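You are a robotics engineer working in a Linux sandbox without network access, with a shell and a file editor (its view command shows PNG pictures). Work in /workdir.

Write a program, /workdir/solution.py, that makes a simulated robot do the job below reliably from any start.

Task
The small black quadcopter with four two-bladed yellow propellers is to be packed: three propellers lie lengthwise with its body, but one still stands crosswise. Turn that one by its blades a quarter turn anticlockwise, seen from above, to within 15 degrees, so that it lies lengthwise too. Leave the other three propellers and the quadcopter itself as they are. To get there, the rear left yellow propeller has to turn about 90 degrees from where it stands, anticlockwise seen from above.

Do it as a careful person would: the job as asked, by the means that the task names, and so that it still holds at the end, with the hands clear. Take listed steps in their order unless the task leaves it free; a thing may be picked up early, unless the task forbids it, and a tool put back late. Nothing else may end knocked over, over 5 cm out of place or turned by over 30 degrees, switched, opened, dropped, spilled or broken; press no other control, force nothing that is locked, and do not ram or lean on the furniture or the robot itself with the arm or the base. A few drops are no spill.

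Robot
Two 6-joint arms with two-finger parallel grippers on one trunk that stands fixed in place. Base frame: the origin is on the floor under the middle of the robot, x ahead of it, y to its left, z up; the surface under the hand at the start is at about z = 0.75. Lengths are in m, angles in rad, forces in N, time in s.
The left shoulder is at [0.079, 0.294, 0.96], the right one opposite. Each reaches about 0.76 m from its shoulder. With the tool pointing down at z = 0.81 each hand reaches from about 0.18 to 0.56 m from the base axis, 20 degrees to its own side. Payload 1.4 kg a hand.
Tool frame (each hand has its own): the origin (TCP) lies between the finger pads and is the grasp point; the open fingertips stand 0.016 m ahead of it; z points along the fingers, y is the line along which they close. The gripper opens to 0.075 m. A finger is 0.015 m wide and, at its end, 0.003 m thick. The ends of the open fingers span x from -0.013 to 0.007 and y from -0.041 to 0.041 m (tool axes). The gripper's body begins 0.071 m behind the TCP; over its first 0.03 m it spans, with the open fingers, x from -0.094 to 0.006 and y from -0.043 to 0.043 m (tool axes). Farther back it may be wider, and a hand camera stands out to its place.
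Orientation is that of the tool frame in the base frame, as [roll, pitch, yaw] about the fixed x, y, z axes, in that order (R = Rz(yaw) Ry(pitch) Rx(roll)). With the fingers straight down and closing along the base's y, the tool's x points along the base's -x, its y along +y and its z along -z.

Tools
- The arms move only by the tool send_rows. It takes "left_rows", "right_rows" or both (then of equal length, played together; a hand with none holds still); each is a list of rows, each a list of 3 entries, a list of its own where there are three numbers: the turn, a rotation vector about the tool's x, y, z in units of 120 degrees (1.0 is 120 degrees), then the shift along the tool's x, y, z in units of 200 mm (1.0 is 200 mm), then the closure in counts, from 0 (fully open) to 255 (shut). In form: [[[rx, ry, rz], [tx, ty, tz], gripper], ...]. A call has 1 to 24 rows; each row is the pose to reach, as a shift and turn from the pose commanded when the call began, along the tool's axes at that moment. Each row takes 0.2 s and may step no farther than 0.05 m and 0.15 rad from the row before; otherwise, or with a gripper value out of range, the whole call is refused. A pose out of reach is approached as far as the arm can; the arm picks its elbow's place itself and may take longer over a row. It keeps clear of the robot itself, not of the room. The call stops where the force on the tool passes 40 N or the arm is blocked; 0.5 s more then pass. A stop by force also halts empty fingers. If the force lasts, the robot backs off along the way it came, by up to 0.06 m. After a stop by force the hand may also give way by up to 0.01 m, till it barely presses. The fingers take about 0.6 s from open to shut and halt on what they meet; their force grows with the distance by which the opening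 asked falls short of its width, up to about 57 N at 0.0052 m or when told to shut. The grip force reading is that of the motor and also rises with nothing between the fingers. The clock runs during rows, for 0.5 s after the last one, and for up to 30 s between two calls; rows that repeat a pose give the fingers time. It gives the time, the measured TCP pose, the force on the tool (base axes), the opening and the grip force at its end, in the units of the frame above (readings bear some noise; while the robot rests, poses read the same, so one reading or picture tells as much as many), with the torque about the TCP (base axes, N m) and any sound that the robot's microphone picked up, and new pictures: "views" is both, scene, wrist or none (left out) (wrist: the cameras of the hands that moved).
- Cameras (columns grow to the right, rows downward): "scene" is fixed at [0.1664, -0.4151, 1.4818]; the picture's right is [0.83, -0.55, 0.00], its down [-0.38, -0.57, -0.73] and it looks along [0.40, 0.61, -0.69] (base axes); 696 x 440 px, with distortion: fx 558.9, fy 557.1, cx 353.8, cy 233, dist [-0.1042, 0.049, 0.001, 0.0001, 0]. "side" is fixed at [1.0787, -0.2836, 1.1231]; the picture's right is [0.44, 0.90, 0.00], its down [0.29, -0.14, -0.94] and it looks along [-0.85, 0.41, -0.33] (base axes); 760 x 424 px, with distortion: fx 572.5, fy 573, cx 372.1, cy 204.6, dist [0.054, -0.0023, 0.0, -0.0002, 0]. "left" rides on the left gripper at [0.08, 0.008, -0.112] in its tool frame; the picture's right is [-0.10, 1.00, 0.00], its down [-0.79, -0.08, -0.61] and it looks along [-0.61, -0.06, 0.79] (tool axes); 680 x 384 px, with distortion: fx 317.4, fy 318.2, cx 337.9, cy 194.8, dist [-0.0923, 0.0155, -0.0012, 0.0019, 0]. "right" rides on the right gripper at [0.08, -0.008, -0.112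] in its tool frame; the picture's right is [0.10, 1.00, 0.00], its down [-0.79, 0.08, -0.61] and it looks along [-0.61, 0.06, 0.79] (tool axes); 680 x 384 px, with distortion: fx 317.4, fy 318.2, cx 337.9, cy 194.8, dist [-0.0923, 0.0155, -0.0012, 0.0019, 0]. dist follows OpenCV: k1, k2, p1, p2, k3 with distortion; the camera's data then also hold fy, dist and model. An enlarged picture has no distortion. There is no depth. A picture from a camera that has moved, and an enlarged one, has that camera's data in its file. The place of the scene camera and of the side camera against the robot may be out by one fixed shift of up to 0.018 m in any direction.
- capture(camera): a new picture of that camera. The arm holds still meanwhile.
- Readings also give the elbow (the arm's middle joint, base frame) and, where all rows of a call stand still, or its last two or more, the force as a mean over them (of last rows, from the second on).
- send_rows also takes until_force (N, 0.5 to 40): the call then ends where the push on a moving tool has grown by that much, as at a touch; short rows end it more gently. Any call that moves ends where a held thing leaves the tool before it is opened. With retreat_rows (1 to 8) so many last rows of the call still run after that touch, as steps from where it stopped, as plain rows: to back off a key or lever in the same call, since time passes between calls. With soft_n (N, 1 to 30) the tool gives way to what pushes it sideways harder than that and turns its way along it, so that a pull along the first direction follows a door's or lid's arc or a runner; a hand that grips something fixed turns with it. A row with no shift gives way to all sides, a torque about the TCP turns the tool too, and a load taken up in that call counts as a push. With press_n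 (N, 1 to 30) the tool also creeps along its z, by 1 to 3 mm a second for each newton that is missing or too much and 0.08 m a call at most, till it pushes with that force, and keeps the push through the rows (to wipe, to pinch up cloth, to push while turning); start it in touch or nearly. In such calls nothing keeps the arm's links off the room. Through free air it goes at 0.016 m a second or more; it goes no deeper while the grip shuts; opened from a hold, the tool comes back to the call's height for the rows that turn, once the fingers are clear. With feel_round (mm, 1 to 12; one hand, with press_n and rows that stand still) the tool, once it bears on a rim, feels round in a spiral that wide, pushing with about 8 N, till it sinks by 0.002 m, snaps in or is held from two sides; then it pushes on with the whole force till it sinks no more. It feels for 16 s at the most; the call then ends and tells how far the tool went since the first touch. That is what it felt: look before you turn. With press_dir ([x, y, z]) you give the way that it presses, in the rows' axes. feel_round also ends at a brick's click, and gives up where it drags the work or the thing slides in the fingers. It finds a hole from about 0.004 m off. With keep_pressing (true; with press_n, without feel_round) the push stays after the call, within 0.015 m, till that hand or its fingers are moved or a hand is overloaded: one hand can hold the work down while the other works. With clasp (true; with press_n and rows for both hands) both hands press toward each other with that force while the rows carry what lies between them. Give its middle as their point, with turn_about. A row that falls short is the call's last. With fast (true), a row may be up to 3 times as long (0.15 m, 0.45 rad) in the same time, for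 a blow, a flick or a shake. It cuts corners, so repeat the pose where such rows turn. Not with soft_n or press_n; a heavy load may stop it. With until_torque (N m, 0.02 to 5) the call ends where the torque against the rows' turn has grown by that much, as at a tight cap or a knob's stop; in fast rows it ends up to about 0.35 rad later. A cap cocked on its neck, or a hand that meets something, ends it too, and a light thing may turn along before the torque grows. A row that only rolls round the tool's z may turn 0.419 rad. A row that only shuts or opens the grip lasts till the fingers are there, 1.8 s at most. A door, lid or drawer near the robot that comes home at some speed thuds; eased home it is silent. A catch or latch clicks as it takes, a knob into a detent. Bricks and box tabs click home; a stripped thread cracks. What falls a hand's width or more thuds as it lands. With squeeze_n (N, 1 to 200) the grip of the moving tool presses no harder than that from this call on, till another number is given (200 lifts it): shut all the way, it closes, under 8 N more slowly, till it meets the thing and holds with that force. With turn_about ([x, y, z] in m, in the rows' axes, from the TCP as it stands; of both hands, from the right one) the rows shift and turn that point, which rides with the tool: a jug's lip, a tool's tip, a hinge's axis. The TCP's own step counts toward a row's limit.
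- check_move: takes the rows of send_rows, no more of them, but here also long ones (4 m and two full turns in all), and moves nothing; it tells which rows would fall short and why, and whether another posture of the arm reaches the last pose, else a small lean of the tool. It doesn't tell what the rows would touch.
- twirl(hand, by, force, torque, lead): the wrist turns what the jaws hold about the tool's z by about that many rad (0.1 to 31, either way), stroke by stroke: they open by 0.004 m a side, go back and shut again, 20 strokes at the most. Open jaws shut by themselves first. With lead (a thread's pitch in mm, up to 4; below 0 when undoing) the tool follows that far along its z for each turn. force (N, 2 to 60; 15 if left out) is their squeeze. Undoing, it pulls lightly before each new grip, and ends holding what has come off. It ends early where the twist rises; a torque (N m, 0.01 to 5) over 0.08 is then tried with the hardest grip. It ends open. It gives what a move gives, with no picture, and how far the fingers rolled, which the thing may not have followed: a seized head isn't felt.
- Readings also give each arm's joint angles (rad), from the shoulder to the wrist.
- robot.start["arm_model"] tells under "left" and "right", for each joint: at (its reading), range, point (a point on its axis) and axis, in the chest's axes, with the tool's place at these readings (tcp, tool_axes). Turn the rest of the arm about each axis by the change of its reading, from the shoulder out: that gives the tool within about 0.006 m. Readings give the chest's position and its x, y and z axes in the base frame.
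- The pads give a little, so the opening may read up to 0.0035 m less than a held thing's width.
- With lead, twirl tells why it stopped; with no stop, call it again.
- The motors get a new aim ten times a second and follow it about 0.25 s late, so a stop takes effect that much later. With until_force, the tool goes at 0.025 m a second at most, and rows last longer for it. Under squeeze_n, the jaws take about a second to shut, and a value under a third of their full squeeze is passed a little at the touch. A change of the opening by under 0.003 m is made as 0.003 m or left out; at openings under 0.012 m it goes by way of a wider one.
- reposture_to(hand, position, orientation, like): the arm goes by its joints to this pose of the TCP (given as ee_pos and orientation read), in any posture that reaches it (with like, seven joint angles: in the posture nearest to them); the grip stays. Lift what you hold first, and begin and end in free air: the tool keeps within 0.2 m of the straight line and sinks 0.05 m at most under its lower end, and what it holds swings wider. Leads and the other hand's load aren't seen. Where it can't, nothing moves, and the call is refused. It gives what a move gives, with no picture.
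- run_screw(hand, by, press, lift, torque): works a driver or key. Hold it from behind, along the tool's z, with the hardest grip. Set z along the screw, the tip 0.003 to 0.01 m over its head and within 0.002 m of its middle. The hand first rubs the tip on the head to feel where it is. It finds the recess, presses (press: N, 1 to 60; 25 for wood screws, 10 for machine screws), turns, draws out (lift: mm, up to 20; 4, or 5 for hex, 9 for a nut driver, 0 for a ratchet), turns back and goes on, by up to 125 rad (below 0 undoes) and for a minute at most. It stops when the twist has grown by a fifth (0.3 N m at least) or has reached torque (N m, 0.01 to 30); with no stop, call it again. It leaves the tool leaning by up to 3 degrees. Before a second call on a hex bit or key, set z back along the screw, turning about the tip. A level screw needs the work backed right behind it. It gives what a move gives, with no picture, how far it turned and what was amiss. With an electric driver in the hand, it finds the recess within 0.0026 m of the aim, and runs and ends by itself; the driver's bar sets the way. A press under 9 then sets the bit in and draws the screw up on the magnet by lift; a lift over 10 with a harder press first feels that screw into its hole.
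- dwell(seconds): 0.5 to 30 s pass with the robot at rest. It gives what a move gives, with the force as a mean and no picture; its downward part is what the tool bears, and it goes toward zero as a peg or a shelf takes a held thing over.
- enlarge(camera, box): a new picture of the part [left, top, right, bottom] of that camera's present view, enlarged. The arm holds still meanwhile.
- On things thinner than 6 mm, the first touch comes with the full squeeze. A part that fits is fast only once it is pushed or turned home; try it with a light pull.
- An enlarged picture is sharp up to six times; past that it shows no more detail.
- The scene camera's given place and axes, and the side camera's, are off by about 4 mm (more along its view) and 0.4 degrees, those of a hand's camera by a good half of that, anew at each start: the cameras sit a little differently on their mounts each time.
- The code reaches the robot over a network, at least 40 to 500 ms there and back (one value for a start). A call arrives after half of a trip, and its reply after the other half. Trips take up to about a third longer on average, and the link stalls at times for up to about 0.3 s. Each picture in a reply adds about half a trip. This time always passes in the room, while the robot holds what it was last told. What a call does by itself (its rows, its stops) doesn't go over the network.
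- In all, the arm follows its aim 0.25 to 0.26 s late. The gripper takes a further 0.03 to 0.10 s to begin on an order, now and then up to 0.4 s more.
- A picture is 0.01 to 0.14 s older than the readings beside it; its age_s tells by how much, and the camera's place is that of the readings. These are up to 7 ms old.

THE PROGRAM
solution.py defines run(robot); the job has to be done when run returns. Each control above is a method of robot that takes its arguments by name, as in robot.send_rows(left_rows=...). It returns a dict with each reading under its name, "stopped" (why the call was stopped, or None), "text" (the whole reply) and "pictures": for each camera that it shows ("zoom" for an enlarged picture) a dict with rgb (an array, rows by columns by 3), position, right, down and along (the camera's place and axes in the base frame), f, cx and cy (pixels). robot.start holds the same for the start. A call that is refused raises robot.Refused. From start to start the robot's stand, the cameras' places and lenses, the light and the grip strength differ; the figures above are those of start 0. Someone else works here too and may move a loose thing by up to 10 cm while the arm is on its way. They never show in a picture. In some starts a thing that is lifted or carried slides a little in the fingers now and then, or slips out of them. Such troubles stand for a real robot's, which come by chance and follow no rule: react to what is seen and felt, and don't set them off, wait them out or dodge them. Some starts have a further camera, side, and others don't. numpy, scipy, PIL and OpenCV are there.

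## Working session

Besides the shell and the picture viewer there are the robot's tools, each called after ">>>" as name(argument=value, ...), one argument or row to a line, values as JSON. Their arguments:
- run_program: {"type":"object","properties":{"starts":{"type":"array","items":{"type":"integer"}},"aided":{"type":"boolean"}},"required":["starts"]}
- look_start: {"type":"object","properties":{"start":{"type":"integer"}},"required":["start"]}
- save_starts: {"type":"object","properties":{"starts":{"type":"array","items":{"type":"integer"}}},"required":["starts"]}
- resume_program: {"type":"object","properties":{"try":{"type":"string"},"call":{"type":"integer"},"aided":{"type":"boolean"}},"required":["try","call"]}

Start 0 reads:
time_s: 0.0
left_ee_pos: [0.342, 0.1987, 0.9663]
left_orientation: [-3.129, 0.009, 3.14]
left_wrist_force: [0.0, -0.1, 0.0]
left_moment: [-0.04, -0.02, 0.01]
left_opening: 0.0749
left_gripper_force: 0.1
left_joint angles: [0.298, 0.253, 0.0, 1.592, 1.285, 1.562, 0.297]
left_elbow: [0.142, 0.275, 1.216]
right_ee_pos: [0.3048, -0.1331, 0.9956]
right_orientation: [3.135, -0.002, -3.138]
right_wrist_force: [0.2, -0.3, 0.3]
right_moment: [0.02, -0.03, 0.02]
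right_opening: 0.0749
right_gripper_force: 0.0
right_joint angles: [0.522, 0.236, 0.0, 1.499, 1.403, 1.564, 0.518]
right_elbow: [0.1312, -0.2591, 1.2169]
chest position: [-0.0, 0.0, 0.9601]
chest axes: [[1.0, 0.0, 0.0], [0.0, 1.0, 0.0], [0.0, 0.0, 1.0]]
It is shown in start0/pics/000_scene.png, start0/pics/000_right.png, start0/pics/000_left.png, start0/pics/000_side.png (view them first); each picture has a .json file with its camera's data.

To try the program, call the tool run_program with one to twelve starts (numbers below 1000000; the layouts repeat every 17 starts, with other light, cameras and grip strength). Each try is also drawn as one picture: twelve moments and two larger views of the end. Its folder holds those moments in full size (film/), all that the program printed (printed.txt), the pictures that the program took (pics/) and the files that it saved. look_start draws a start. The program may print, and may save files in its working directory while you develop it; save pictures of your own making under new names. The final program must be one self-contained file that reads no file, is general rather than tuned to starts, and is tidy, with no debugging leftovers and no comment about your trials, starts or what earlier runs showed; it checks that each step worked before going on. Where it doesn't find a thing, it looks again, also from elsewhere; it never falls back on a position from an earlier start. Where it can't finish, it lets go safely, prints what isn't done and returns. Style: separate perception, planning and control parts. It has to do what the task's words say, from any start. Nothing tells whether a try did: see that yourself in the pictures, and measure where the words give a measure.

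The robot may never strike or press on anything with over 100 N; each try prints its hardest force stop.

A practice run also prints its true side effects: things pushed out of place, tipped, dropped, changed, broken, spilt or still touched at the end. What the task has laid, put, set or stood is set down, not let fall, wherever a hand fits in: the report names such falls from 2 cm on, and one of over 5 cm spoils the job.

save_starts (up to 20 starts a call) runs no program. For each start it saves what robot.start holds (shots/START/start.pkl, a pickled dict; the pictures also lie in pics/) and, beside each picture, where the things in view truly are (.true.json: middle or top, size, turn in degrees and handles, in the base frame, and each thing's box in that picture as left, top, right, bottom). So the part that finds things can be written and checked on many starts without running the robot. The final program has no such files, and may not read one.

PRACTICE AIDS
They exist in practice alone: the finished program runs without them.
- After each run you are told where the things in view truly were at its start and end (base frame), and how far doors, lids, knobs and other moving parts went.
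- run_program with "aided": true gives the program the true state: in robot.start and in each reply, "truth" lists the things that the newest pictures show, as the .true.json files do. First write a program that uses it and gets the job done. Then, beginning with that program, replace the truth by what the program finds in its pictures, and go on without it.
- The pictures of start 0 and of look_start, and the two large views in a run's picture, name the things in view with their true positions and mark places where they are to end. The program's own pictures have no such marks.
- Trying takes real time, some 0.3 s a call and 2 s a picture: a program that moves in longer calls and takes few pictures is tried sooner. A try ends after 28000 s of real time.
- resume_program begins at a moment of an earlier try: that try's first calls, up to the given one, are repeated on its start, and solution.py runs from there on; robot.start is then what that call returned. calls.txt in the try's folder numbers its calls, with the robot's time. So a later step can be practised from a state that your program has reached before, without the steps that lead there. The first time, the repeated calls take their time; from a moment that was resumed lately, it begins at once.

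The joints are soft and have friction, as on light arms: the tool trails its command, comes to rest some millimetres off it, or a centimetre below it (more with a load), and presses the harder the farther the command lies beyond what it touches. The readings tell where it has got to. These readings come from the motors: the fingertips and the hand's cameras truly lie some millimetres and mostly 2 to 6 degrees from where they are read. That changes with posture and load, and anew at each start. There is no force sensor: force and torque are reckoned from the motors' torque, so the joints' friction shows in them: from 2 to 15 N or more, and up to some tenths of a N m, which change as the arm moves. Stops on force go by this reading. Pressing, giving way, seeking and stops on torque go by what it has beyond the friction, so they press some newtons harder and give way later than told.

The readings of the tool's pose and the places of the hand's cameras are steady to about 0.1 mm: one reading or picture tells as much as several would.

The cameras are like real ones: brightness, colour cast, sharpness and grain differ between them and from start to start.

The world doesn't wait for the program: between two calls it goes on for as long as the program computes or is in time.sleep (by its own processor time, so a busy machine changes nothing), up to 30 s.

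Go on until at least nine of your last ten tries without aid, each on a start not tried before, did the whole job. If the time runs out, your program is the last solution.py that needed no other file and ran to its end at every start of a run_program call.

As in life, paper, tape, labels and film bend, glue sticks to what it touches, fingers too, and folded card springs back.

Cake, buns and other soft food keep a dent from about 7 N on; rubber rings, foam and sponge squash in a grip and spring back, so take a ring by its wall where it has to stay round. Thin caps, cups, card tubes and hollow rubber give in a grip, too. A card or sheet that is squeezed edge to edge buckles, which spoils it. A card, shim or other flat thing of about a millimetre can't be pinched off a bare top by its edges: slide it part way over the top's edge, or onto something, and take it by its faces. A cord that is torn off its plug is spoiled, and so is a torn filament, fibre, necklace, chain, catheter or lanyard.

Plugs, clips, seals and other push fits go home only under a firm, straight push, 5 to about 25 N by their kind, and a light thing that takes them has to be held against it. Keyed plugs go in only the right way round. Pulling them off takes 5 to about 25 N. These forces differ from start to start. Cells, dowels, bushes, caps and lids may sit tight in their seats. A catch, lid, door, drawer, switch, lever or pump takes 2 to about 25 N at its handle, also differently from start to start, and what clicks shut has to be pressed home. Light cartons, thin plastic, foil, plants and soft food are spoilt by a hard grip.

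```bash
cd /workdir; ls -laR . | head -50; for f in start0/pics/*.json; do echo $f; cat $f; echo; done; nproc; free -g; python3 -V; pip list 2>/dev/null
```

```text
.:
total 16
drwxr-xr-x  4 agent agent 4096 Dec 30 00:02 .
drwxr-xr-x 22 root  root  4096 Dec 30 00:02 ..
drwxr-xr-x  2 agent agent 4096 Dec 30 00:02 pics
drwxr-xr-x  3 agent agent 4096 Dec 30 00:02 start0

./pics:
total 8
drwxr-xr-x 2 agent agent 4096 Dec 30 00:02 .
drwxr-xr-x 4 agent agent 4096 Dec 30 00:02 ..

./start0:
total 12
drwxr-xr-x 3 agent agent 4096 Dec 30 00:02 .
drwxr-xr-x 4 agent agent 4096 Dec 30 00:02 ..
drwxr-xr-x 2 agent agent 4096 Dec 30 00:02 pics

./start0/pics:
total 1404
drwxr-xr-x 2 agent agent   4096 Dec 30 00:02 .
drwxr-xr-x 3 agent agent   4096 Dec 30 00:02 ..
-rw-r--r-- 1 agent agent    278 Jan  1  1970 000_left.json
-rw-r--r-- 1 agent agent 329054 Jan  1  1970 000_left.png
-rw-r--r-- 1 agent agent    277 Jan  1  1970 000_right.json
-rw-r--r-- 1 agent agent 358228 Jan  1  1970 000_right.png
-rw-r--r-- 1 agent agent    269 Jan  1  1970 000_scene.json
-rw-r--r-- 1 agent agent 357737 Jan  1  1970 000_scene.png
-rw-r--r-- 1 agent agent    271 Jan  1  1970 000_side.json
-rw-r--r-- 1 agent agent 358773 Jan  1  1970 000_side.png
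start0/pics/000_left.json
{"position": [0.2616, 0.2076, 1.0772], "right": [0.0993, 0.995, -0.0116], "down": [0.7813, -0.0707, 0.6202], "along": [0.6163, -0.0707, -0.7843], "f": 317.4, "cx": 337.9, "cy": 194.8, "fy": 318.2, "dist": [-0.0923, 0.0155, -0.0012, 0.0019, 0], "model": "radial", "age_s": 0.024}
start0/pics/000_right.json
{"position": [0.2249, -0.1409, 1.1078], "right": [-0.1003, 0.9949, 0.0062], "down": [0.7875, 0.0755, 0.6116], "along": [0.608, 0.0662, -0.7911], "f": 317.4, "cx": 337.9, "cy": 194.8, "fy": 318.2, "dist": [-0.0923, 0.0155, -0.0012, 0.0019, 0], "model": "radial", "age_s": 0.046}
start0/pics/000_scene.json
{"position": [0.1664, -0.4151, 1.4818], "right": [0.832, -0.5547, 0.0], "down": [-0.38, -0.57, -0.7285], "along": [0.4041, 0.6061, -0.685], "f": 558.9, "cx": 353.8, "cy": 233.0, "fy": 557.1, "dist": [-0.1042, 0.049, 0.001, 0.0001, 0], "model": "radial", "age_s": 0.109}
start0/pics/000_side.json
{"position": [1.0787, -0.2836, 1.1231], "right": [0.4362, 0.8999, 0.0], "down": [0.295, -0.143, -0.9447], "along": [-0.8501, 0.4121, -0.3279], "f": 572.5, "cx": 372.1, "cy": 204.6, "fy": 573.0, "dist": [0.054, -0.0023, 0.0, -0.0002, 0], "model": "radial", "age_s": 0.063}
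2
               total        used        free      shared  buff/cache   available
Mem:               3           0           3           0           0           3
Swap:              0           0           0
Python 3.13.15
```

View /workdir/start0/pics/000_scene.png

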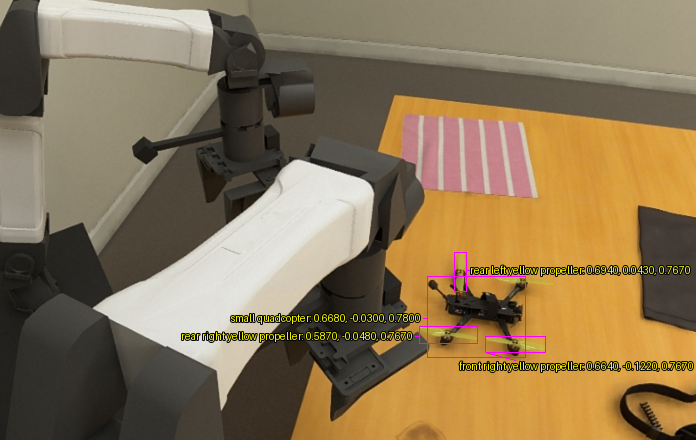

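View /workdir/start0/pics/000_right.png

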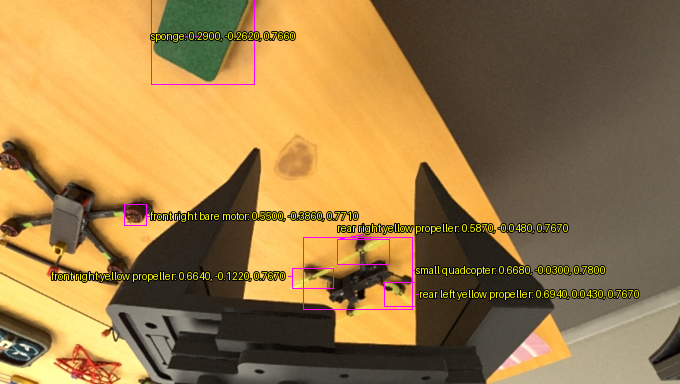

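View /workdir/start0/pics/000_left.png

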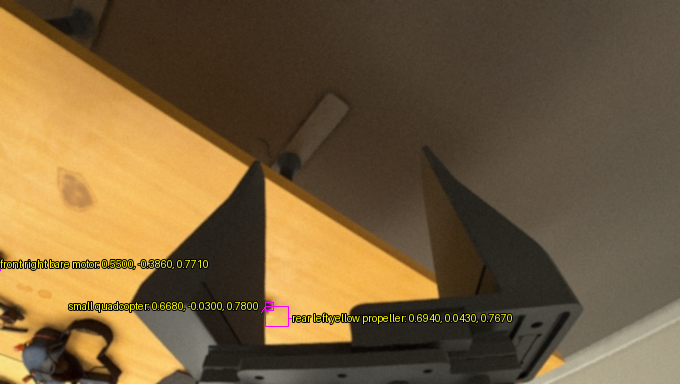

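View /workdir/start0/pics/000_side.png

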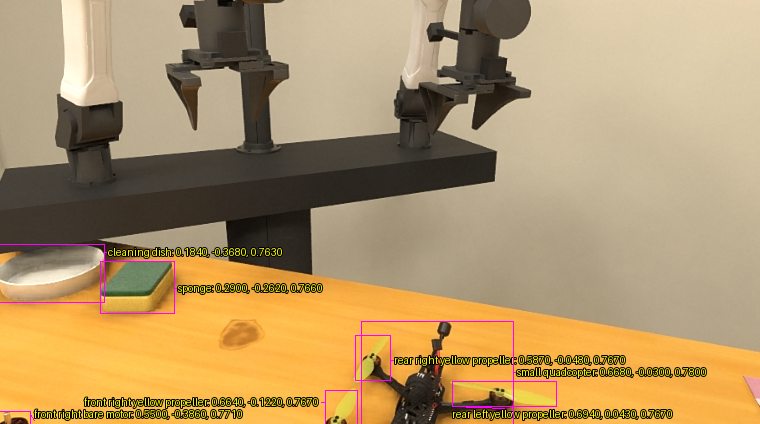

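>>> save_starts(
  starts=[0,1,2,3,4,5,6,7,8,9,10,11,12,13,14,15,16],
)

```text
shots/0: start.pkl, pics/000_scene.true.json, pics/000_right.true.json, pics/000_left.true.json, pics/000_side.true.json
shots/1: start.pkl, pics/000_scene.true.json, pics/000_right.true.json, pics/000_left.true.json, pics/000_side.true.json
shots/2: start.pkl, pics/000_scene.true.json, pics/000_right.true.json, pics/000_left.true.json, pics/000_side.true.json
shots/3: start.pkl, pics/000_scene.true.json, pics/000_right.true.json, pics/000_left.true.json, pics/000_side.true.json
shots/4: start.pkl, pics/000_scene.true.json, pics/000_right.true.json, pics/000_left.true.json, pics/000_side.true.json
shots/5: start.pkl, pics/000_scene.true.json, pics/000_right.true.json, pics/000_left.true.json, pics/000_side.true.json
shots/6: start.pkl, pics/000_scene.true.json, pics/000_right.true.json, pics/000_left.true.json, pics/000_side.true.json
shots/7: start.pkl, pics/000_scene.true.json, pics/000_right.true.json, pics/000_left.true.json, pics/000_side.true.json
shots/8: start.pkl, pics/000_scene.true.json, pics/000_right.true.json, pics/000_left.true.json, pics/000_side.true.json
shots/9: start.pkl, pics/000_scene.true.json, pics/000_right.true.json, pics/000_left.true.json, pics/000_side.true.json
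shots/10: start.pkl, pics/000_scene.true.json, pics/000_right.true.json, pics/000_left.true.json, pics/000_side.true.json
shots/11: start.pkl, pics/000_scene.true.json, pics/000_right.true.json, pics/000_left.true.json, pics/000_side.true.json
shots/12: start.pkl, pics/000_scene.true.json, pics/000_right.true.json, pics/000_left.true.json, pics/000_side.true.json
shots/13: start.pkl, pics/000_scene.true.json, pics/000_right.true.json, pics/000_left.true.json, pics/000_side.true.json
shots/14: start.pkl, pics/000_scene.true.json, pics/000_right.true.json, pics/000_left.true.json, pics/000_side.true.json
shots/15: start.pkl, pics/000_scene.true.json, pics/000_right.true.json, pics/000_left.true.json, pics/000_side.true.json
shots/16: start.pkl, pics/000_scene.true.json, pics/000_right.true.json, pics/000_left.true.json, pics/000_side.true.json
```

```bash
cd /workdir; ls shots/0 shots/0/pics; cat shots/0/pics/000_scene.true.json; echo; cat shots/0/pics/000_right.true.json; echo; python3 -c "
import pickle,numpy as np
s=pickle.load(open('shots/0/start.pkl','rb'))
for k,v in s.items():
    if k=='pictures':
        for c,p in v.items(): print(c,{a:(b if a!='rgb' else b.shape) for a,b in p.items()})
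    else: print(k,repr(v))
import scipy,cv2,PIL;print(np.__version__,scipy.__version__,cv2.__version__,PIL.__version__)
"; python3 -c "import matplotlib" ; python3 -c "import torch"; python3 -c "import sklearn"; which gcc
```

```text
shots/0:
pics
start.pkl

shots/0/pics:
000_left.json
000_left.png
000_left.true.json
000_right.json
000_right.png
000_right.true.json
000_scene.json
000_scene.png
000_scene.true.json
000_side.json
000_side.png
000_side.true.json
{"time_s": 0.0, "things": [{"name": "rear left yellow propeller", "centre": [0.694, 0.043, 0.767], "moves": "turns", "axis": [0.0, 0.0, 1.0], "pivot": [0.693, 0.042, 0.761], "now": 0.0, "shut_open": [0.0, 360.0], "box": [454, 252, 466, 291]}, {"name": "sponge", "centre": [0.29, -0.262, 0.766], "corners": [[0.237, -0.27, 0.753], [0.318, -0.308, 0.753], [0.343, -0.253, 0.767], [0.262, -0.216, 0.779]], "top_z": 0.782}, {"name": "cleaning dish", "centre": [0.184, -0.368, 0.763], "size": [0.136, 0.133, 0.026], "yaw": 135.0, "tilt": 0, "foot_top_z": [0.75, 0.776]}, {"name": "rear right yellow propeller", "centre": [0.587, -0.048, 0.767], "moves": "turns", "axis": [0.0, 0.0, 1.0], "pivot": [0.587, -0.048, 0.761], "now": 31.0, "shut_open": [0.0, 360.0], "box": [419, 326, 477, 343]}, {"name": "front right bare motor", "centre": [0.55, -0.386, 0.771], "moves": "turns", "axis": [0.0, 0.0, 1.0], "pivot": [0.55, -0.386, 0.766], "now": -0.0, "shut_open": [0.0, 360.0]}, {"name": "front right yellow propeller", "centre": [0.664, -0.122, 0.767], "moves": "turns", "axis": [0.0, 0.0, 1.0], "pivot": [0.664, -0.122, 0.761], "now": 357.0, "shut_open": [0.0, 360.0], "box": [485, 336, 545, 352]}, {"name": "small quadcopter", "centre": [0.668, -0.03, 0.78], "size": [0.173, 0.166, 0.06], "yaw": 135.0, "tilt": 0, "foot_top_z": [0.75, 0.81], "box":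 [427, 276, 525, 357]}]}
{"time_s": 0.0, "things": [{"name": "rear left yellow propeller", "centre": [0.694, 0.043, 0.767], "moves": "turns", "axis": [0.0, 0.0, 1.0], "pivot": [0.693, 0.042, 0.761], "now": 0.0, "shut_open": [0.0, 360.0], "box": [384, 282, 415, 306]}, {"name": "sponge", "centre": [0.29, -0.262, 0.766], "corners": [[0.237, -0.27, 0.753], [0.318, -0.308, 0.753], [0.343, -0.253, 0.767], [0.262, -0.216, 0.779]], "top_z": 0.782, "box": [151, -17, 254, 84]}, {"name": "cleaning dish", "centre": [0.184, -0.368, 0.763], "size": [0.136, 0.133, 0.026], "yaw": 135.0, "tilt": 0, "foot_top_z": [0.75, 0.776]}, {"name": "rear right yellow propeller", "centre": [0.587, -0.048, 0.767], "moves": "turns", "axis": [0.0, 0.0, 1.0], "pivot": [0.587, -0.048, 0.761], "now": 31.0, "shut_open": [0.0, 360.0], "box": [337, 239, 389, 264]}, {"name": "front right bare motor", "centre": [0.55, -0.386, 0.771], "moves": "turns", "axis": [0.0, 0.0, 1.0], "pivot": [0.55, -0.386, 0.766], "now": -0.0, "shut_open": [0.0, 360.0], "box": [124, 204, 146, 225]}, {"name": "front right yellow propeller", "centre": [0.664, -0.122, 0.767], "moves": "turns", "axis": [0.0, 0.0, 1.0], "pivot": [0.664, -0.122, 0.761], "now": 357.0, "shut_open": [0.0, 360.0], "box": [292, 268, 333, 288]}, {"name": "small quadcopter", "centre": [0.668, -0.03, 0.78], "size": [0.173, 0.166, 0.06], "yaw": 135.0, "tilt": 0, "foot_top_z": [0.75, 0.81], "box": [303, 237, 412, 309]}]}
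stopped None
text 'time_s: 0.0\nleft_ee_pos: [0.342, 0.1987, 0.9663]\nleft_orientation: [-3.129, 0.009, 3.14]\nleft_wrist_force: [0.0, -0.1, 0.0]\nleft_moment: [-0.04, -0.02, 0.01]\nleft_opening: 0.0749\nleft_gripper_force: 0.1\nleft_joint angles: [0.298, 0.253, 0.0, 1.592, 1.285, 1.562, 0.297]\nleft_elbow: [0.142, 0.275, 1.216]\nright_ee_pos: [0.3048, -0.1331, 0.9956]\nright_orientation: [3.135, -0.002, -3.138]\nright_wrist_force: [0.2, -0.3, 0.3]\nright_moment: [0.02, -0.03, 0.02]\nright_opening: 0.0749\nright_gripper_force: 0.0\nright_joint angles: [0.522, 0.236, 0.0, 1.499, 1.403, 1.564, 0.518]\nright_elbow: [0.1312, -0.2591, 1.2169]\nchest position: [-0.0, 0.0, 0.9601]\nchest axes: [[1.0, 0.0, 0.0], [0.0, 1.0, 0.0], [0.0, 0.0, 1.0]]'
time_s 0.0
left_ee_pos [0.342, 0.1987, 0.9663]
left_orientation [-3.129, 0.009, 3.14]
left_wrist_force [0.0, -0.1, 0.0]
left_moment [-0.04, -0.02, 0.01]
left_opening 0.0749
left_gripper_force 0.1
left_joint angles [0.298, 0.253, 0.0, 1.592, 1.285, 1.562, 0.297]
left_elbow [0.142, 0.275, 1.216]
right_ee_pos [0.3048, -0.1331, 0.9956]
right_orientation [3.135, -0.002, -3.138]
right_wrist_force [0.2, -0.3, 0.3]
right_moment [0.02, -0.03, 0.02]
right_opening 0.0749
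right_gripper_force 0.0
right_joint angles [0.522, 0.236, 0.0, 1.499, 1.403, 1.564, 0.518]
right_elbow [0.1312, -0.2591, 1.2169]
chest position [-0.0, 0.0, 0.9601]
chest axes [[1.0, 0.0, 0.0], [0.0, 1.0, 0.0], [0.0, 0.0, 1.0]]
scene {'position': array([ 0.1664, -0.4151,  1.4818]), 'right': array([ 0.832 , -0.5547,  0.    ]), 'down': array([-0.38  , -0.57  , -0.7285]), 'along': array([ 0.4041,  0.6061, -0.685 ]), 'f': 558.9, 'cx': 353.8, 'cy': 233.0, 'fy': 557.1, 'dist': array([-1.042e-01,  4.900e-02,  1.000e-03,  1.000e-04,  0.000e+00]), 'model': 'radial', 'age_s': 0.109, 'rgb': (440, 696, 3)}
right {'position': array([ 0.2249, -0.1409,  1.1078]), 'right': array([-0.1003,  0.9949,  0.0062]), 'down': array([0.7875, 0.0755, 0.6116]), 'along': array([ 0.608 ,  0.0662, -0.7911]), 'f': 317.4, 'cx': 337.9, 'cy': 194.8, 'fy': 318.2, 'dist': array([-0.0923,  0.0155, -0.0012,  0.0019,  0.    ]), 'model': 'radial', 'age_s': 0.046, 'rgb': (384, 680, 3)}
left {'position': array([0.2616, 0.2076, 1.0772]), 'right': array([ 0.0993,  0.995 , -0.0116]), 'down': array([ 0.7813, -0.0707,  0.6202]), 'along': array([ 0.6163, -0.0707, -0.7843]), 'f': 317.4, 'cx': 337.9, 'cy': 194.8, 'fy': 318.2, 'dist': array([-0.0923,  0.0155, -0.0012,  0.0019,  0.    ]), 'model': 'radial', 'age_s': 0.024, 'rgb': (384, 680, 3)}
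side {'position': array([ 1.0787, -0.2836,  1.1231]), 'right': array([0.4362, 0.8999, 0.    ]), 'down': array([ 0.295 , -0.143 , -0.9447]), 'along': array([-0.8501,  0.4121, -0.3279]), 'f': 572.5, 'cx': 372.1, 'cy': 204.6, 'fy': 573.0, 'dist': array([ 0.054 , -0.0023,  0.    , -0.0002,  0.    ]), 'model': 'radial', 'age_s': 0.063, 'rgb': (424, 760, 3)}
arm_model {'left': {'at': [0.29793, 0.25377, 0.0, 1.59104, 1.28439, 1.5619, 0.29636], 'range': [[-2.58309, 3.01942], [-1.53589, 2.05949], [0.0, 0.0], [0.03491, 3.05433], [-1.53589, 1.53589], [0.03491, 3.10669], [-2.05949, 2.05949]], 'point': [[0.06, 0.3, -0.0409], [0.0791, 0.2941, 0.0], [0.0791, 0.2941, 0.0], [0.1425, 0.2746, 0.2555], [0.3834, 0.2006, 0.247], [0.4221, 0.1888, 0.1735], [0.3847, 0.2, 0.1377]], 'axis': [[0.0, 0.0, -1.0], [0.2936, 0.9559, 0.0], [0.0, 0.0, 0.0], [0.2936, 0.9559, 0.0], [0.2936, 0.9559, 0.0], [0.9559, -0.2936, 0.0124], [-0.0092, 0.0121, 0.9999]], 'slides': [False, False, False, False, False, False, False], 'tcp': [0.3419, 0.1984, 0.0063], 'tool_axes': [[-1.0, 0.0017, -0.0093], [0.0018, 0.9999, -0.0121], [0.0092, -0.0121, -0.9999]]}, 'right': {'at': [0.52116, 0.23614, 0.0, 1.49941, 1.40394, 1.56434, 0.51819], 'range': [[-2.58309, 3.01942], [-1.53589, 2.05949], [0.0, 0.0], [0.03491, 3.05433], [-1.53589, 1.53589], [0.03491, 3.10669], [-2.05949, 2.05949]], 'point': [[0.06, -0.3, -0.0409], [0.0773, -0.29, 0.0], [0.0773, -0.29, 0.0], [0.1309, -0.2593, 0.2567], [0.349, -0.134, 0.2757], [0.3834, -0.1143, 0.2017], [0.3491, -0.1338, 0.1664]], 'axis': [[0.0, 0.0, 1.0], [-0.4979, 0.8673, 0.0], [0.0, 0.0, 0.0], [-0.4979, 0.8673, 0.0], [-0.4979, 0.8673, 0.0], [-0.8673, -0.4979, -0.0021], [-0.0014, 0.0066, -1.0]], 'slides': [False, False, False, False, False, False, False], 'tcp': [0.3049, -0.133, 0.0354], 'tool_axes':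 [[-1.0, -0.0029, 0.0014], [-0.0029, 1.0, 0.0066], [-0.0014, 0.0066, -1.0]]}}
2.3.5 1.16.1 4.12.0 12.3.0Traceback (most recent call last):
  File "<string>", line 1, in <module>
    import matplotlib
ModuleNotFoundError: No module named 'matplotlib'
Traceback (most recent call last):
  File "<string>", line 1, in <module>
    import torch
ModuleNotFoundError: No module named 'torch'
Traceback (most recent call last):
  File "<string>", line 1, in <module>
    import sklearn
ModuleNotFoundError: No module named 'sklearn'
which: no gcc in (/usr/local/sbin:/usr/local/bin:/usr/sbin:/usr/bin:/sbin:/bin)
```

```bash
cd /workdir; cat > /tmp/a.py <<'E'
import json,pickle,numpy as np,cv2,glob
ims=[]
for s in range(17):
    st=pickle.load(open(f'shots/{s}/start.pkl','rb'))
    th={}
    for f in glob.glob(f'shots/{s}/pics/*.true.json'):
        for t in json.load(open(f))['things']: th[t['name']]=t
    print(s,list(st['pictures']),st['left_ee_pos'],st['right_ee_pos'],st['chest position'],st['pictures']['scene']['position'])
    for n,t in th.items():
        if 'yellow' in n or 'quad' in n: print('    ',n,t['centre'],t.get('pivot'),t.get('now'),t.get('yaw'),t.get('size'))
    print('    ',[n for n in th if not('yellow' in n or 'quad' in n)])
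    ims.append(cv2.resize(st['pictures']['scene']['rgb'][:,:,::-1],(696,440)))
ims.append(ims[0]*0)
for k in range(3):
    cv2.imwrite(f'/tmp/m{k}.png',np.vstack([np.hstack(ims[k*6+i*2:k*6+i*2+2]) for i in range(3)]))
E
python3 /tmp/a.py
```

```text
0 ['scene', 'right', 'left', 'side'] [0.342, 0.1987, 0.9663] [0.3048, -0.1331, 0.9956] [-0.0, 0.0, 0.9601] [ 0.1664 -0.4151  1.4818]
     rear left yellow propeller [0.694, 0.043, 0.767] [0.693, 0.042, 0.761] 0.0 None None
     rear right yellow propeller [0.587, -0.048, 0.767] [0.587, -0.048, 0.761] 31.0 None None
     front right yellow propeller [0.664, -0.122, 0.767] [0.664, -0.122, 0.761] 357.0 None None
     small quadcopter [0.668, -0.03, 0.78] None None 135.0 [0.173, 0.166, 0.06]
     ['sponge', 'cleaning dish', 'front right bare motor']
1 ['scene', 'right', 'left', 'side'] [0.299, 0.1472, 0.9656] [0.3079, -0.127, 0.9993] [0.0001, 0.0001, 0.9601] [0.8692 0.4268 1.2923]
     rear left yellow propeller [0.623, 0.043, 0.767] [0.623, 0.042, 0.761] 0.0 None None
     rear right yellow propeller [0.516, -0.048, 0.767] [0.516, -0.048, 0.761] 31.0 None None
     front right yellow propeller [0.593, -0.122, 0.767] [0.593, -0.122, 0.761] 357.0 None None
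     small quadcopter [0.597, -0.03, 0.78] None None 135.0 [0.173, 0.166, 0.06]
     ['sponge', 'front right bare motor', 'cleaning dish']
2 ['scene', 'right', 'left', 'side'] [0.3073, 0.1273, 0.9659] [0.303, -0.1403, 0.9661] [-0.0, 0.0002, 0.9599] [ 0.9488 -0.01    1.431 ]
     rear left yellow propeller [0.659, 0.007, 0.767] [0.658, 0.007, 0.761] 0.0 None None
     rear right yellow propeller [0.552, -0.084, 0.767] [0.552, -0.084, 0.761] 31.0 None None
     front right yellow propeller [0.629, -0.157, 0.767] [0.629, -0.157, 0.761] 357.0 None None
     small quadcopter [0.632, -0.065, 0.78] None None 135.0 [0.173, 0.166, 0.06]
     ['sponge', 'cleaning dish', 'front right bare motor']
3 ['scene', 'right', 'left', 'side'] [0.3433, 0.1892, 0.9661] [0.3183, -0.1041, 0.9666] [0.0, -0.0002, 0.9601] [0.9607 0.2722 1.3998]
     rear left yellow propeller [0.694, 0.043, 0.767] [0.693, 0.042, 0.761] 0.0 None None
     rear right yellow propeller [0.587, -0.048, 0.767] [0.587, -0.048, 0.761] 31.0 None None
     front right yellow propeller [0.664, -0.122, 0.767] [0.664, -0.122, 0.761] 357.0 None None
     small quadcopter [0.668, -0.03, 0.78] None None 135.0 [0.173, 0.166, 0.06]
     ['sponge', 'cleaning dish', 'front right bare motor']
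4 ['scene', 'right', 'left', 'side'] [0.3487, 0.1829, 0.9664] [0.3191, -0.0958, 0.9671] [-0.0, -0.0, 0.96] [0.8828 0.1341 1.4477]
     rear left yellow propeller [0.623, 0.043, 0.767] [0.623, 0.042, 0.761] 0.0 None None
     rear right yellow propeller [0.516, -0.048, 0.767] [0.516, -0.048, 0.761] 31.0 None None
     front right yellow propeller [0.593, -0.122, 0.767] [0.593, -0.122, 0.761] 357.0 None None
     small quadcopter [0.597, -0.03, 0.78] None None 135.0 [0.173, 0.166, 0.06]
     front left yellow propeller [0.7, -0.034, 0.767] [0.7, -0.034, 0.761] 335.0 None None
     ['sponge', 'front right bare motor', 'cleaning dish', 'third head strap link', 'second head strap link']
5 ['scene', 'right', 'left', 'side'] [0.2581, 0.0866, 1.0052] [0.2967, -0.1518, 0.9656] [0.0, -0.0, 0.96] [0.9801 0.2143 1.3415]
     rear left yellow propeller [0.659, 0.007, 0.767] [0.658, 0.007, 0.761] 0.0 None None
     rear right yellow propeller [0.552, -0.084, 0.767] [0.552, -0.084, 0.761] 31.0 None None
     front right yellow propeller [0.629, -0.157, 0.767] [0.629, -0.157, 0.761] 357.0 None None
     small quadcopter [0.632, -0.065, 0.78] None None 135.0 [0.173, 0.166, 0.06]
     ['sponge', 'cleaning dish', 'front right bare motor']
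6 ['scene', 'right', 'left', 'side'] [0.3488, 0.1824, 0.9658] [0.3081, -0.126, 0.9662] [0.0, -0.0001, 0.9599] [0.7629 0.3202 1.5317]
     rear left yellow propeller [0.694, 0.043, 0.767] [0.693, 0.042, 0.761] 0.0 None None
     rear right yellow propeller [0.587, -0.048, 0.767] [0.587, -0.048, 0.761] 31.0 None None
     front right yellow propeller [0.664, -0.122, 0.767] [0.664, -0.122, 0.761] 357.0 None None
     small quadcopter [0.668, -0.03, 0.78] None None 135.0 [0.173, 0.166, 0.06]
     ['sponge', 'cleaning dish', 'front right bare motor']
7 ['scene', 'right', 'left', 'side'] [0.2923, 0.1613, 0.9886] [0.312, -0.1158, 0.9664] [0.0001, -0.0, 0.9599] [0.17   0.404  1.5114]
     rear left yellow propeller [0.623, 0.043, 0.767] [0.623, 0.042, 0.761] 0.0 None None
     rear right yellow propeller [0.516, -0.048, 0.767] [0.516, -0.048, 0.761] 31.0 None None
     front right yellow propeller [0.593, -0.122, 0.767] [0.593, -0.122, 0.761] 357.0 None None
     small quadcopter [0.597, -0.03, 0.78] None None 135.0 [0.173, 0.166, 0.06]
     front left yellow propeller [0.7, -0.034, 0.767] [0.7, -0.034, 0.761] 335.0 None None
     ['sponge', 'front right bare motor', 'cleaning dish', 'third head strap link', 'second head strap link']
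8 ['scene', 'right', 'left', 'side'] [0.3465, 0.1896, 0.9663] [0.2994, -0.1466, 0.9894] [-0.0001, -0.0, 0.9599] [ 1.0093 -0.1758  1.3166]
     rear left yellow propeller [0.659, 0.007, 0.767] [0.658, 0.007, 0.761] 0.0 None None
     rear right yellow propeller [0.552, -0.084, 0.767] [0.552, -0.084, 0.761] 31.0 None None
     front right yellow propeller [0.629, -0.157, 0.767] [0.629, -0.157, 0.761] 357.0 None None
     small quadcopter [0.632, -0.065, 0.78] None None 135.0 [0.173, 0.166, 0.06]
     ['sponge', 'cleaning dish', 'front right bare motor']
9 ['scene', 'right', 'left', 'side'] [0.3109, 0.118, 0.9668] [0.3056, -0.1306, 0.966] [-0.0001, 0.0, 0.9598] [1.2932 0.3768 1.507 ]
     rear left yellow propeller [0.694, 0.043, 0.767] [0.693, 0.042, 0.761] 0.0 None None
     rear right yellow propeller [0.587, -0.048, 0.767] [0.587, -0.048, 0.761] 31.0 None None
     front right yellow propeller [0.664, -0.122, 0.767] [0.664, -0.122, 0.761] 357.0 None None
     small quadcopter [0.668, -0.03, 0.78] None None 135.0 [0.173, 0.166, 0.06]
     ['sponge', 'cleaning dish', 'front right bare motor']
10 ['scene', 'right', 'left', 'side'] [0.3035, 0.1358, 0.9659] [0.2521, -0.1079, 1.0144] [-0.0001, -0.0001, 0.9601] [0.8761 0.0456 1.4667]
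     rear left yellow propeller [0.623, 0.043, 0.767] [0.623, 0.042, 0.761] 0.0 None None
     rear right yellow propeller [0.516, -0.048, 0.767] [0.516, -0.048, 0.761] 31.0 None None
     small quadcopter [0.597, -0.03, 0.78] None None 135.0 [0.173, 0.166, 0.06]
     front right yellow propeller [0.593, -0.122, 0.767] [0.593, -0.122, 0.761] 357.0 None None
     ['sponge', 'cleaning dish', 'front right bare motor']
11 ['scene', 'right', 'left', 'side'] [0.3037, 0.1344, 0.966] [0.2589, -0.0885, 1.0099] [-0.0002, -0.0002, 0.96] [0.9014 0.1694 1.4511]
     rear left yellow propeller [0.659, 0.007, 0.767] [0.658, 0.007, 0.761] 0.0 None None
     rear right yellow propeller [0.552, -0.084, 0.767] [0.552, -0.084, 0.761] 31.0 None None
     small quadcopter [0.632, -0.065, 0.78] None None 135.0 [0.173, 0.166, 0.06]
     front right yellow propeller [0.629, -0.157, 0.767] [0.629, -0.157, 0.761] 357.0 None None
     ['sponge', 'cleaning dish']
12 ['scene', 'right', 'left', 'side'] [0.3047, 0.1335, 0.9885] [0.308, -0.1241, 0.9662] [0.0, 0.0, 0.96] [ 1.0445 -0.0404  1.298 ]
     rear left yellow propeller [0.659, 0.007, 0.767] [0.658, 0.007, 0.761] 0.0 None None
     rear right yellow propeller [0.552, -0.084, 0.767] [0.552, -0.084, 0.761] 31.0 None None
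     front right yellow propeller [0.629, -0.157, 0.767] [0.629, -0.157, 0.761] 357.0 None None
     small quadcopter [0.632, -0.065, 0.78] None None 135.0 [0.173, 0.166, 0.06]
     ['sponge', 'cleaning dish', 'front right bare motor']
13 ['scene', 'right', 'left', 'side'] [0.2524, 0.1003, 1.0061] [0.3112, -0.1192, 0.9665] [0.0, 0.0, 0.9599] [0.8604 0.2047 1.4785]
     rear left yellow propeller [0.659, 0.007, 0.767] [0.658, 0.007, 0.761] 0.0 None None
     rear right yellow propeller [0.552, -0.084, 0.767] [0.552, -0.084, 0.761] 31.0 None None
     front right yellow propeller [0.629, -0.157, 0.767] [0.629, -0.157, 0.761] 357.0 None None
     small quadcopter [0.632, -0.065, 0.78] None None 135.0 [0.173, 0.166, 0.06]
     ['sponge', 'cleaning dish', 'front right bare motor']
14 ['scene', 'right', 'left', 'side'] [0.3175, 0.1107, 0.9668] [0.2571, -0.0892, 0.9959] [0.0001, -0.0, 0.9598] [0.9369 0.158  1.4155]
     rear left yellow propeller [0.659, 0.007, 0.767] [0.658, 0.007, 0.761] 0.0 None None
     rear right yellow propeller [0.552, -0.084, 0.767] [0.552, -0.084, 0.761] 31.0 None None
     small quadcopter [0.632, -0.065, 0.78] None None 135.0 [0.173, 0.166, 0.06]
     front right yellow propeller [0.629, -0.157, 0.767] [0.629, -0.157, 0.761] 357.0 None None
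     ['sponge', 'cleaning dish']
15 ['scene', 'right', 'left', 'side'] [0.3013, 0.1397, 0.9664] [0.3154, -0.1059, 0.9661] [0.0, 0.0, 0.96] [ 1.3258 -0.106   1.4996]
     rear left yellow propeller [0.659, 0.007, 0.767] [0.658, 0.007, 0.761] 0.0 None None
     rear right yellow propeller [0.552, -0.084, 0.767] [0.552, -0.084, 0.761] 31.0 None None
     front right yellow propeller [0.629, -0.157, 0.767] [0.629, -0.157, 0.761] 357.0 None None
     small quadcopter [0.632, -0.065, 0.78] None None 135.0 [0.173, 0.166, 0.06]
     ['sponge', 'cleaning dish', 'front right bare motor']
16 ['scene', 'right', 'left', 'side'] [0.3155, 0.1073, 0.9671] [0.258, -0.0843, 1.0105] [0.0, 0.0, 0.9602] [1.0464 0.0189 1.2985]
     rear left yellow propeller [0.659, 0.007, 0.767] [0.658, 0.007, 0.761] 0.0 None None
     rear right yellow propeller [0.552, -0.084, 0.767] [0.552, -0.084, 0.761] 31.0 None None
     small quadcopter [0.632, -0.065, 0.78] None None 135.0 [0.173, 0.166, 0.06]
     ['sponge', 'cleaning dish']
```

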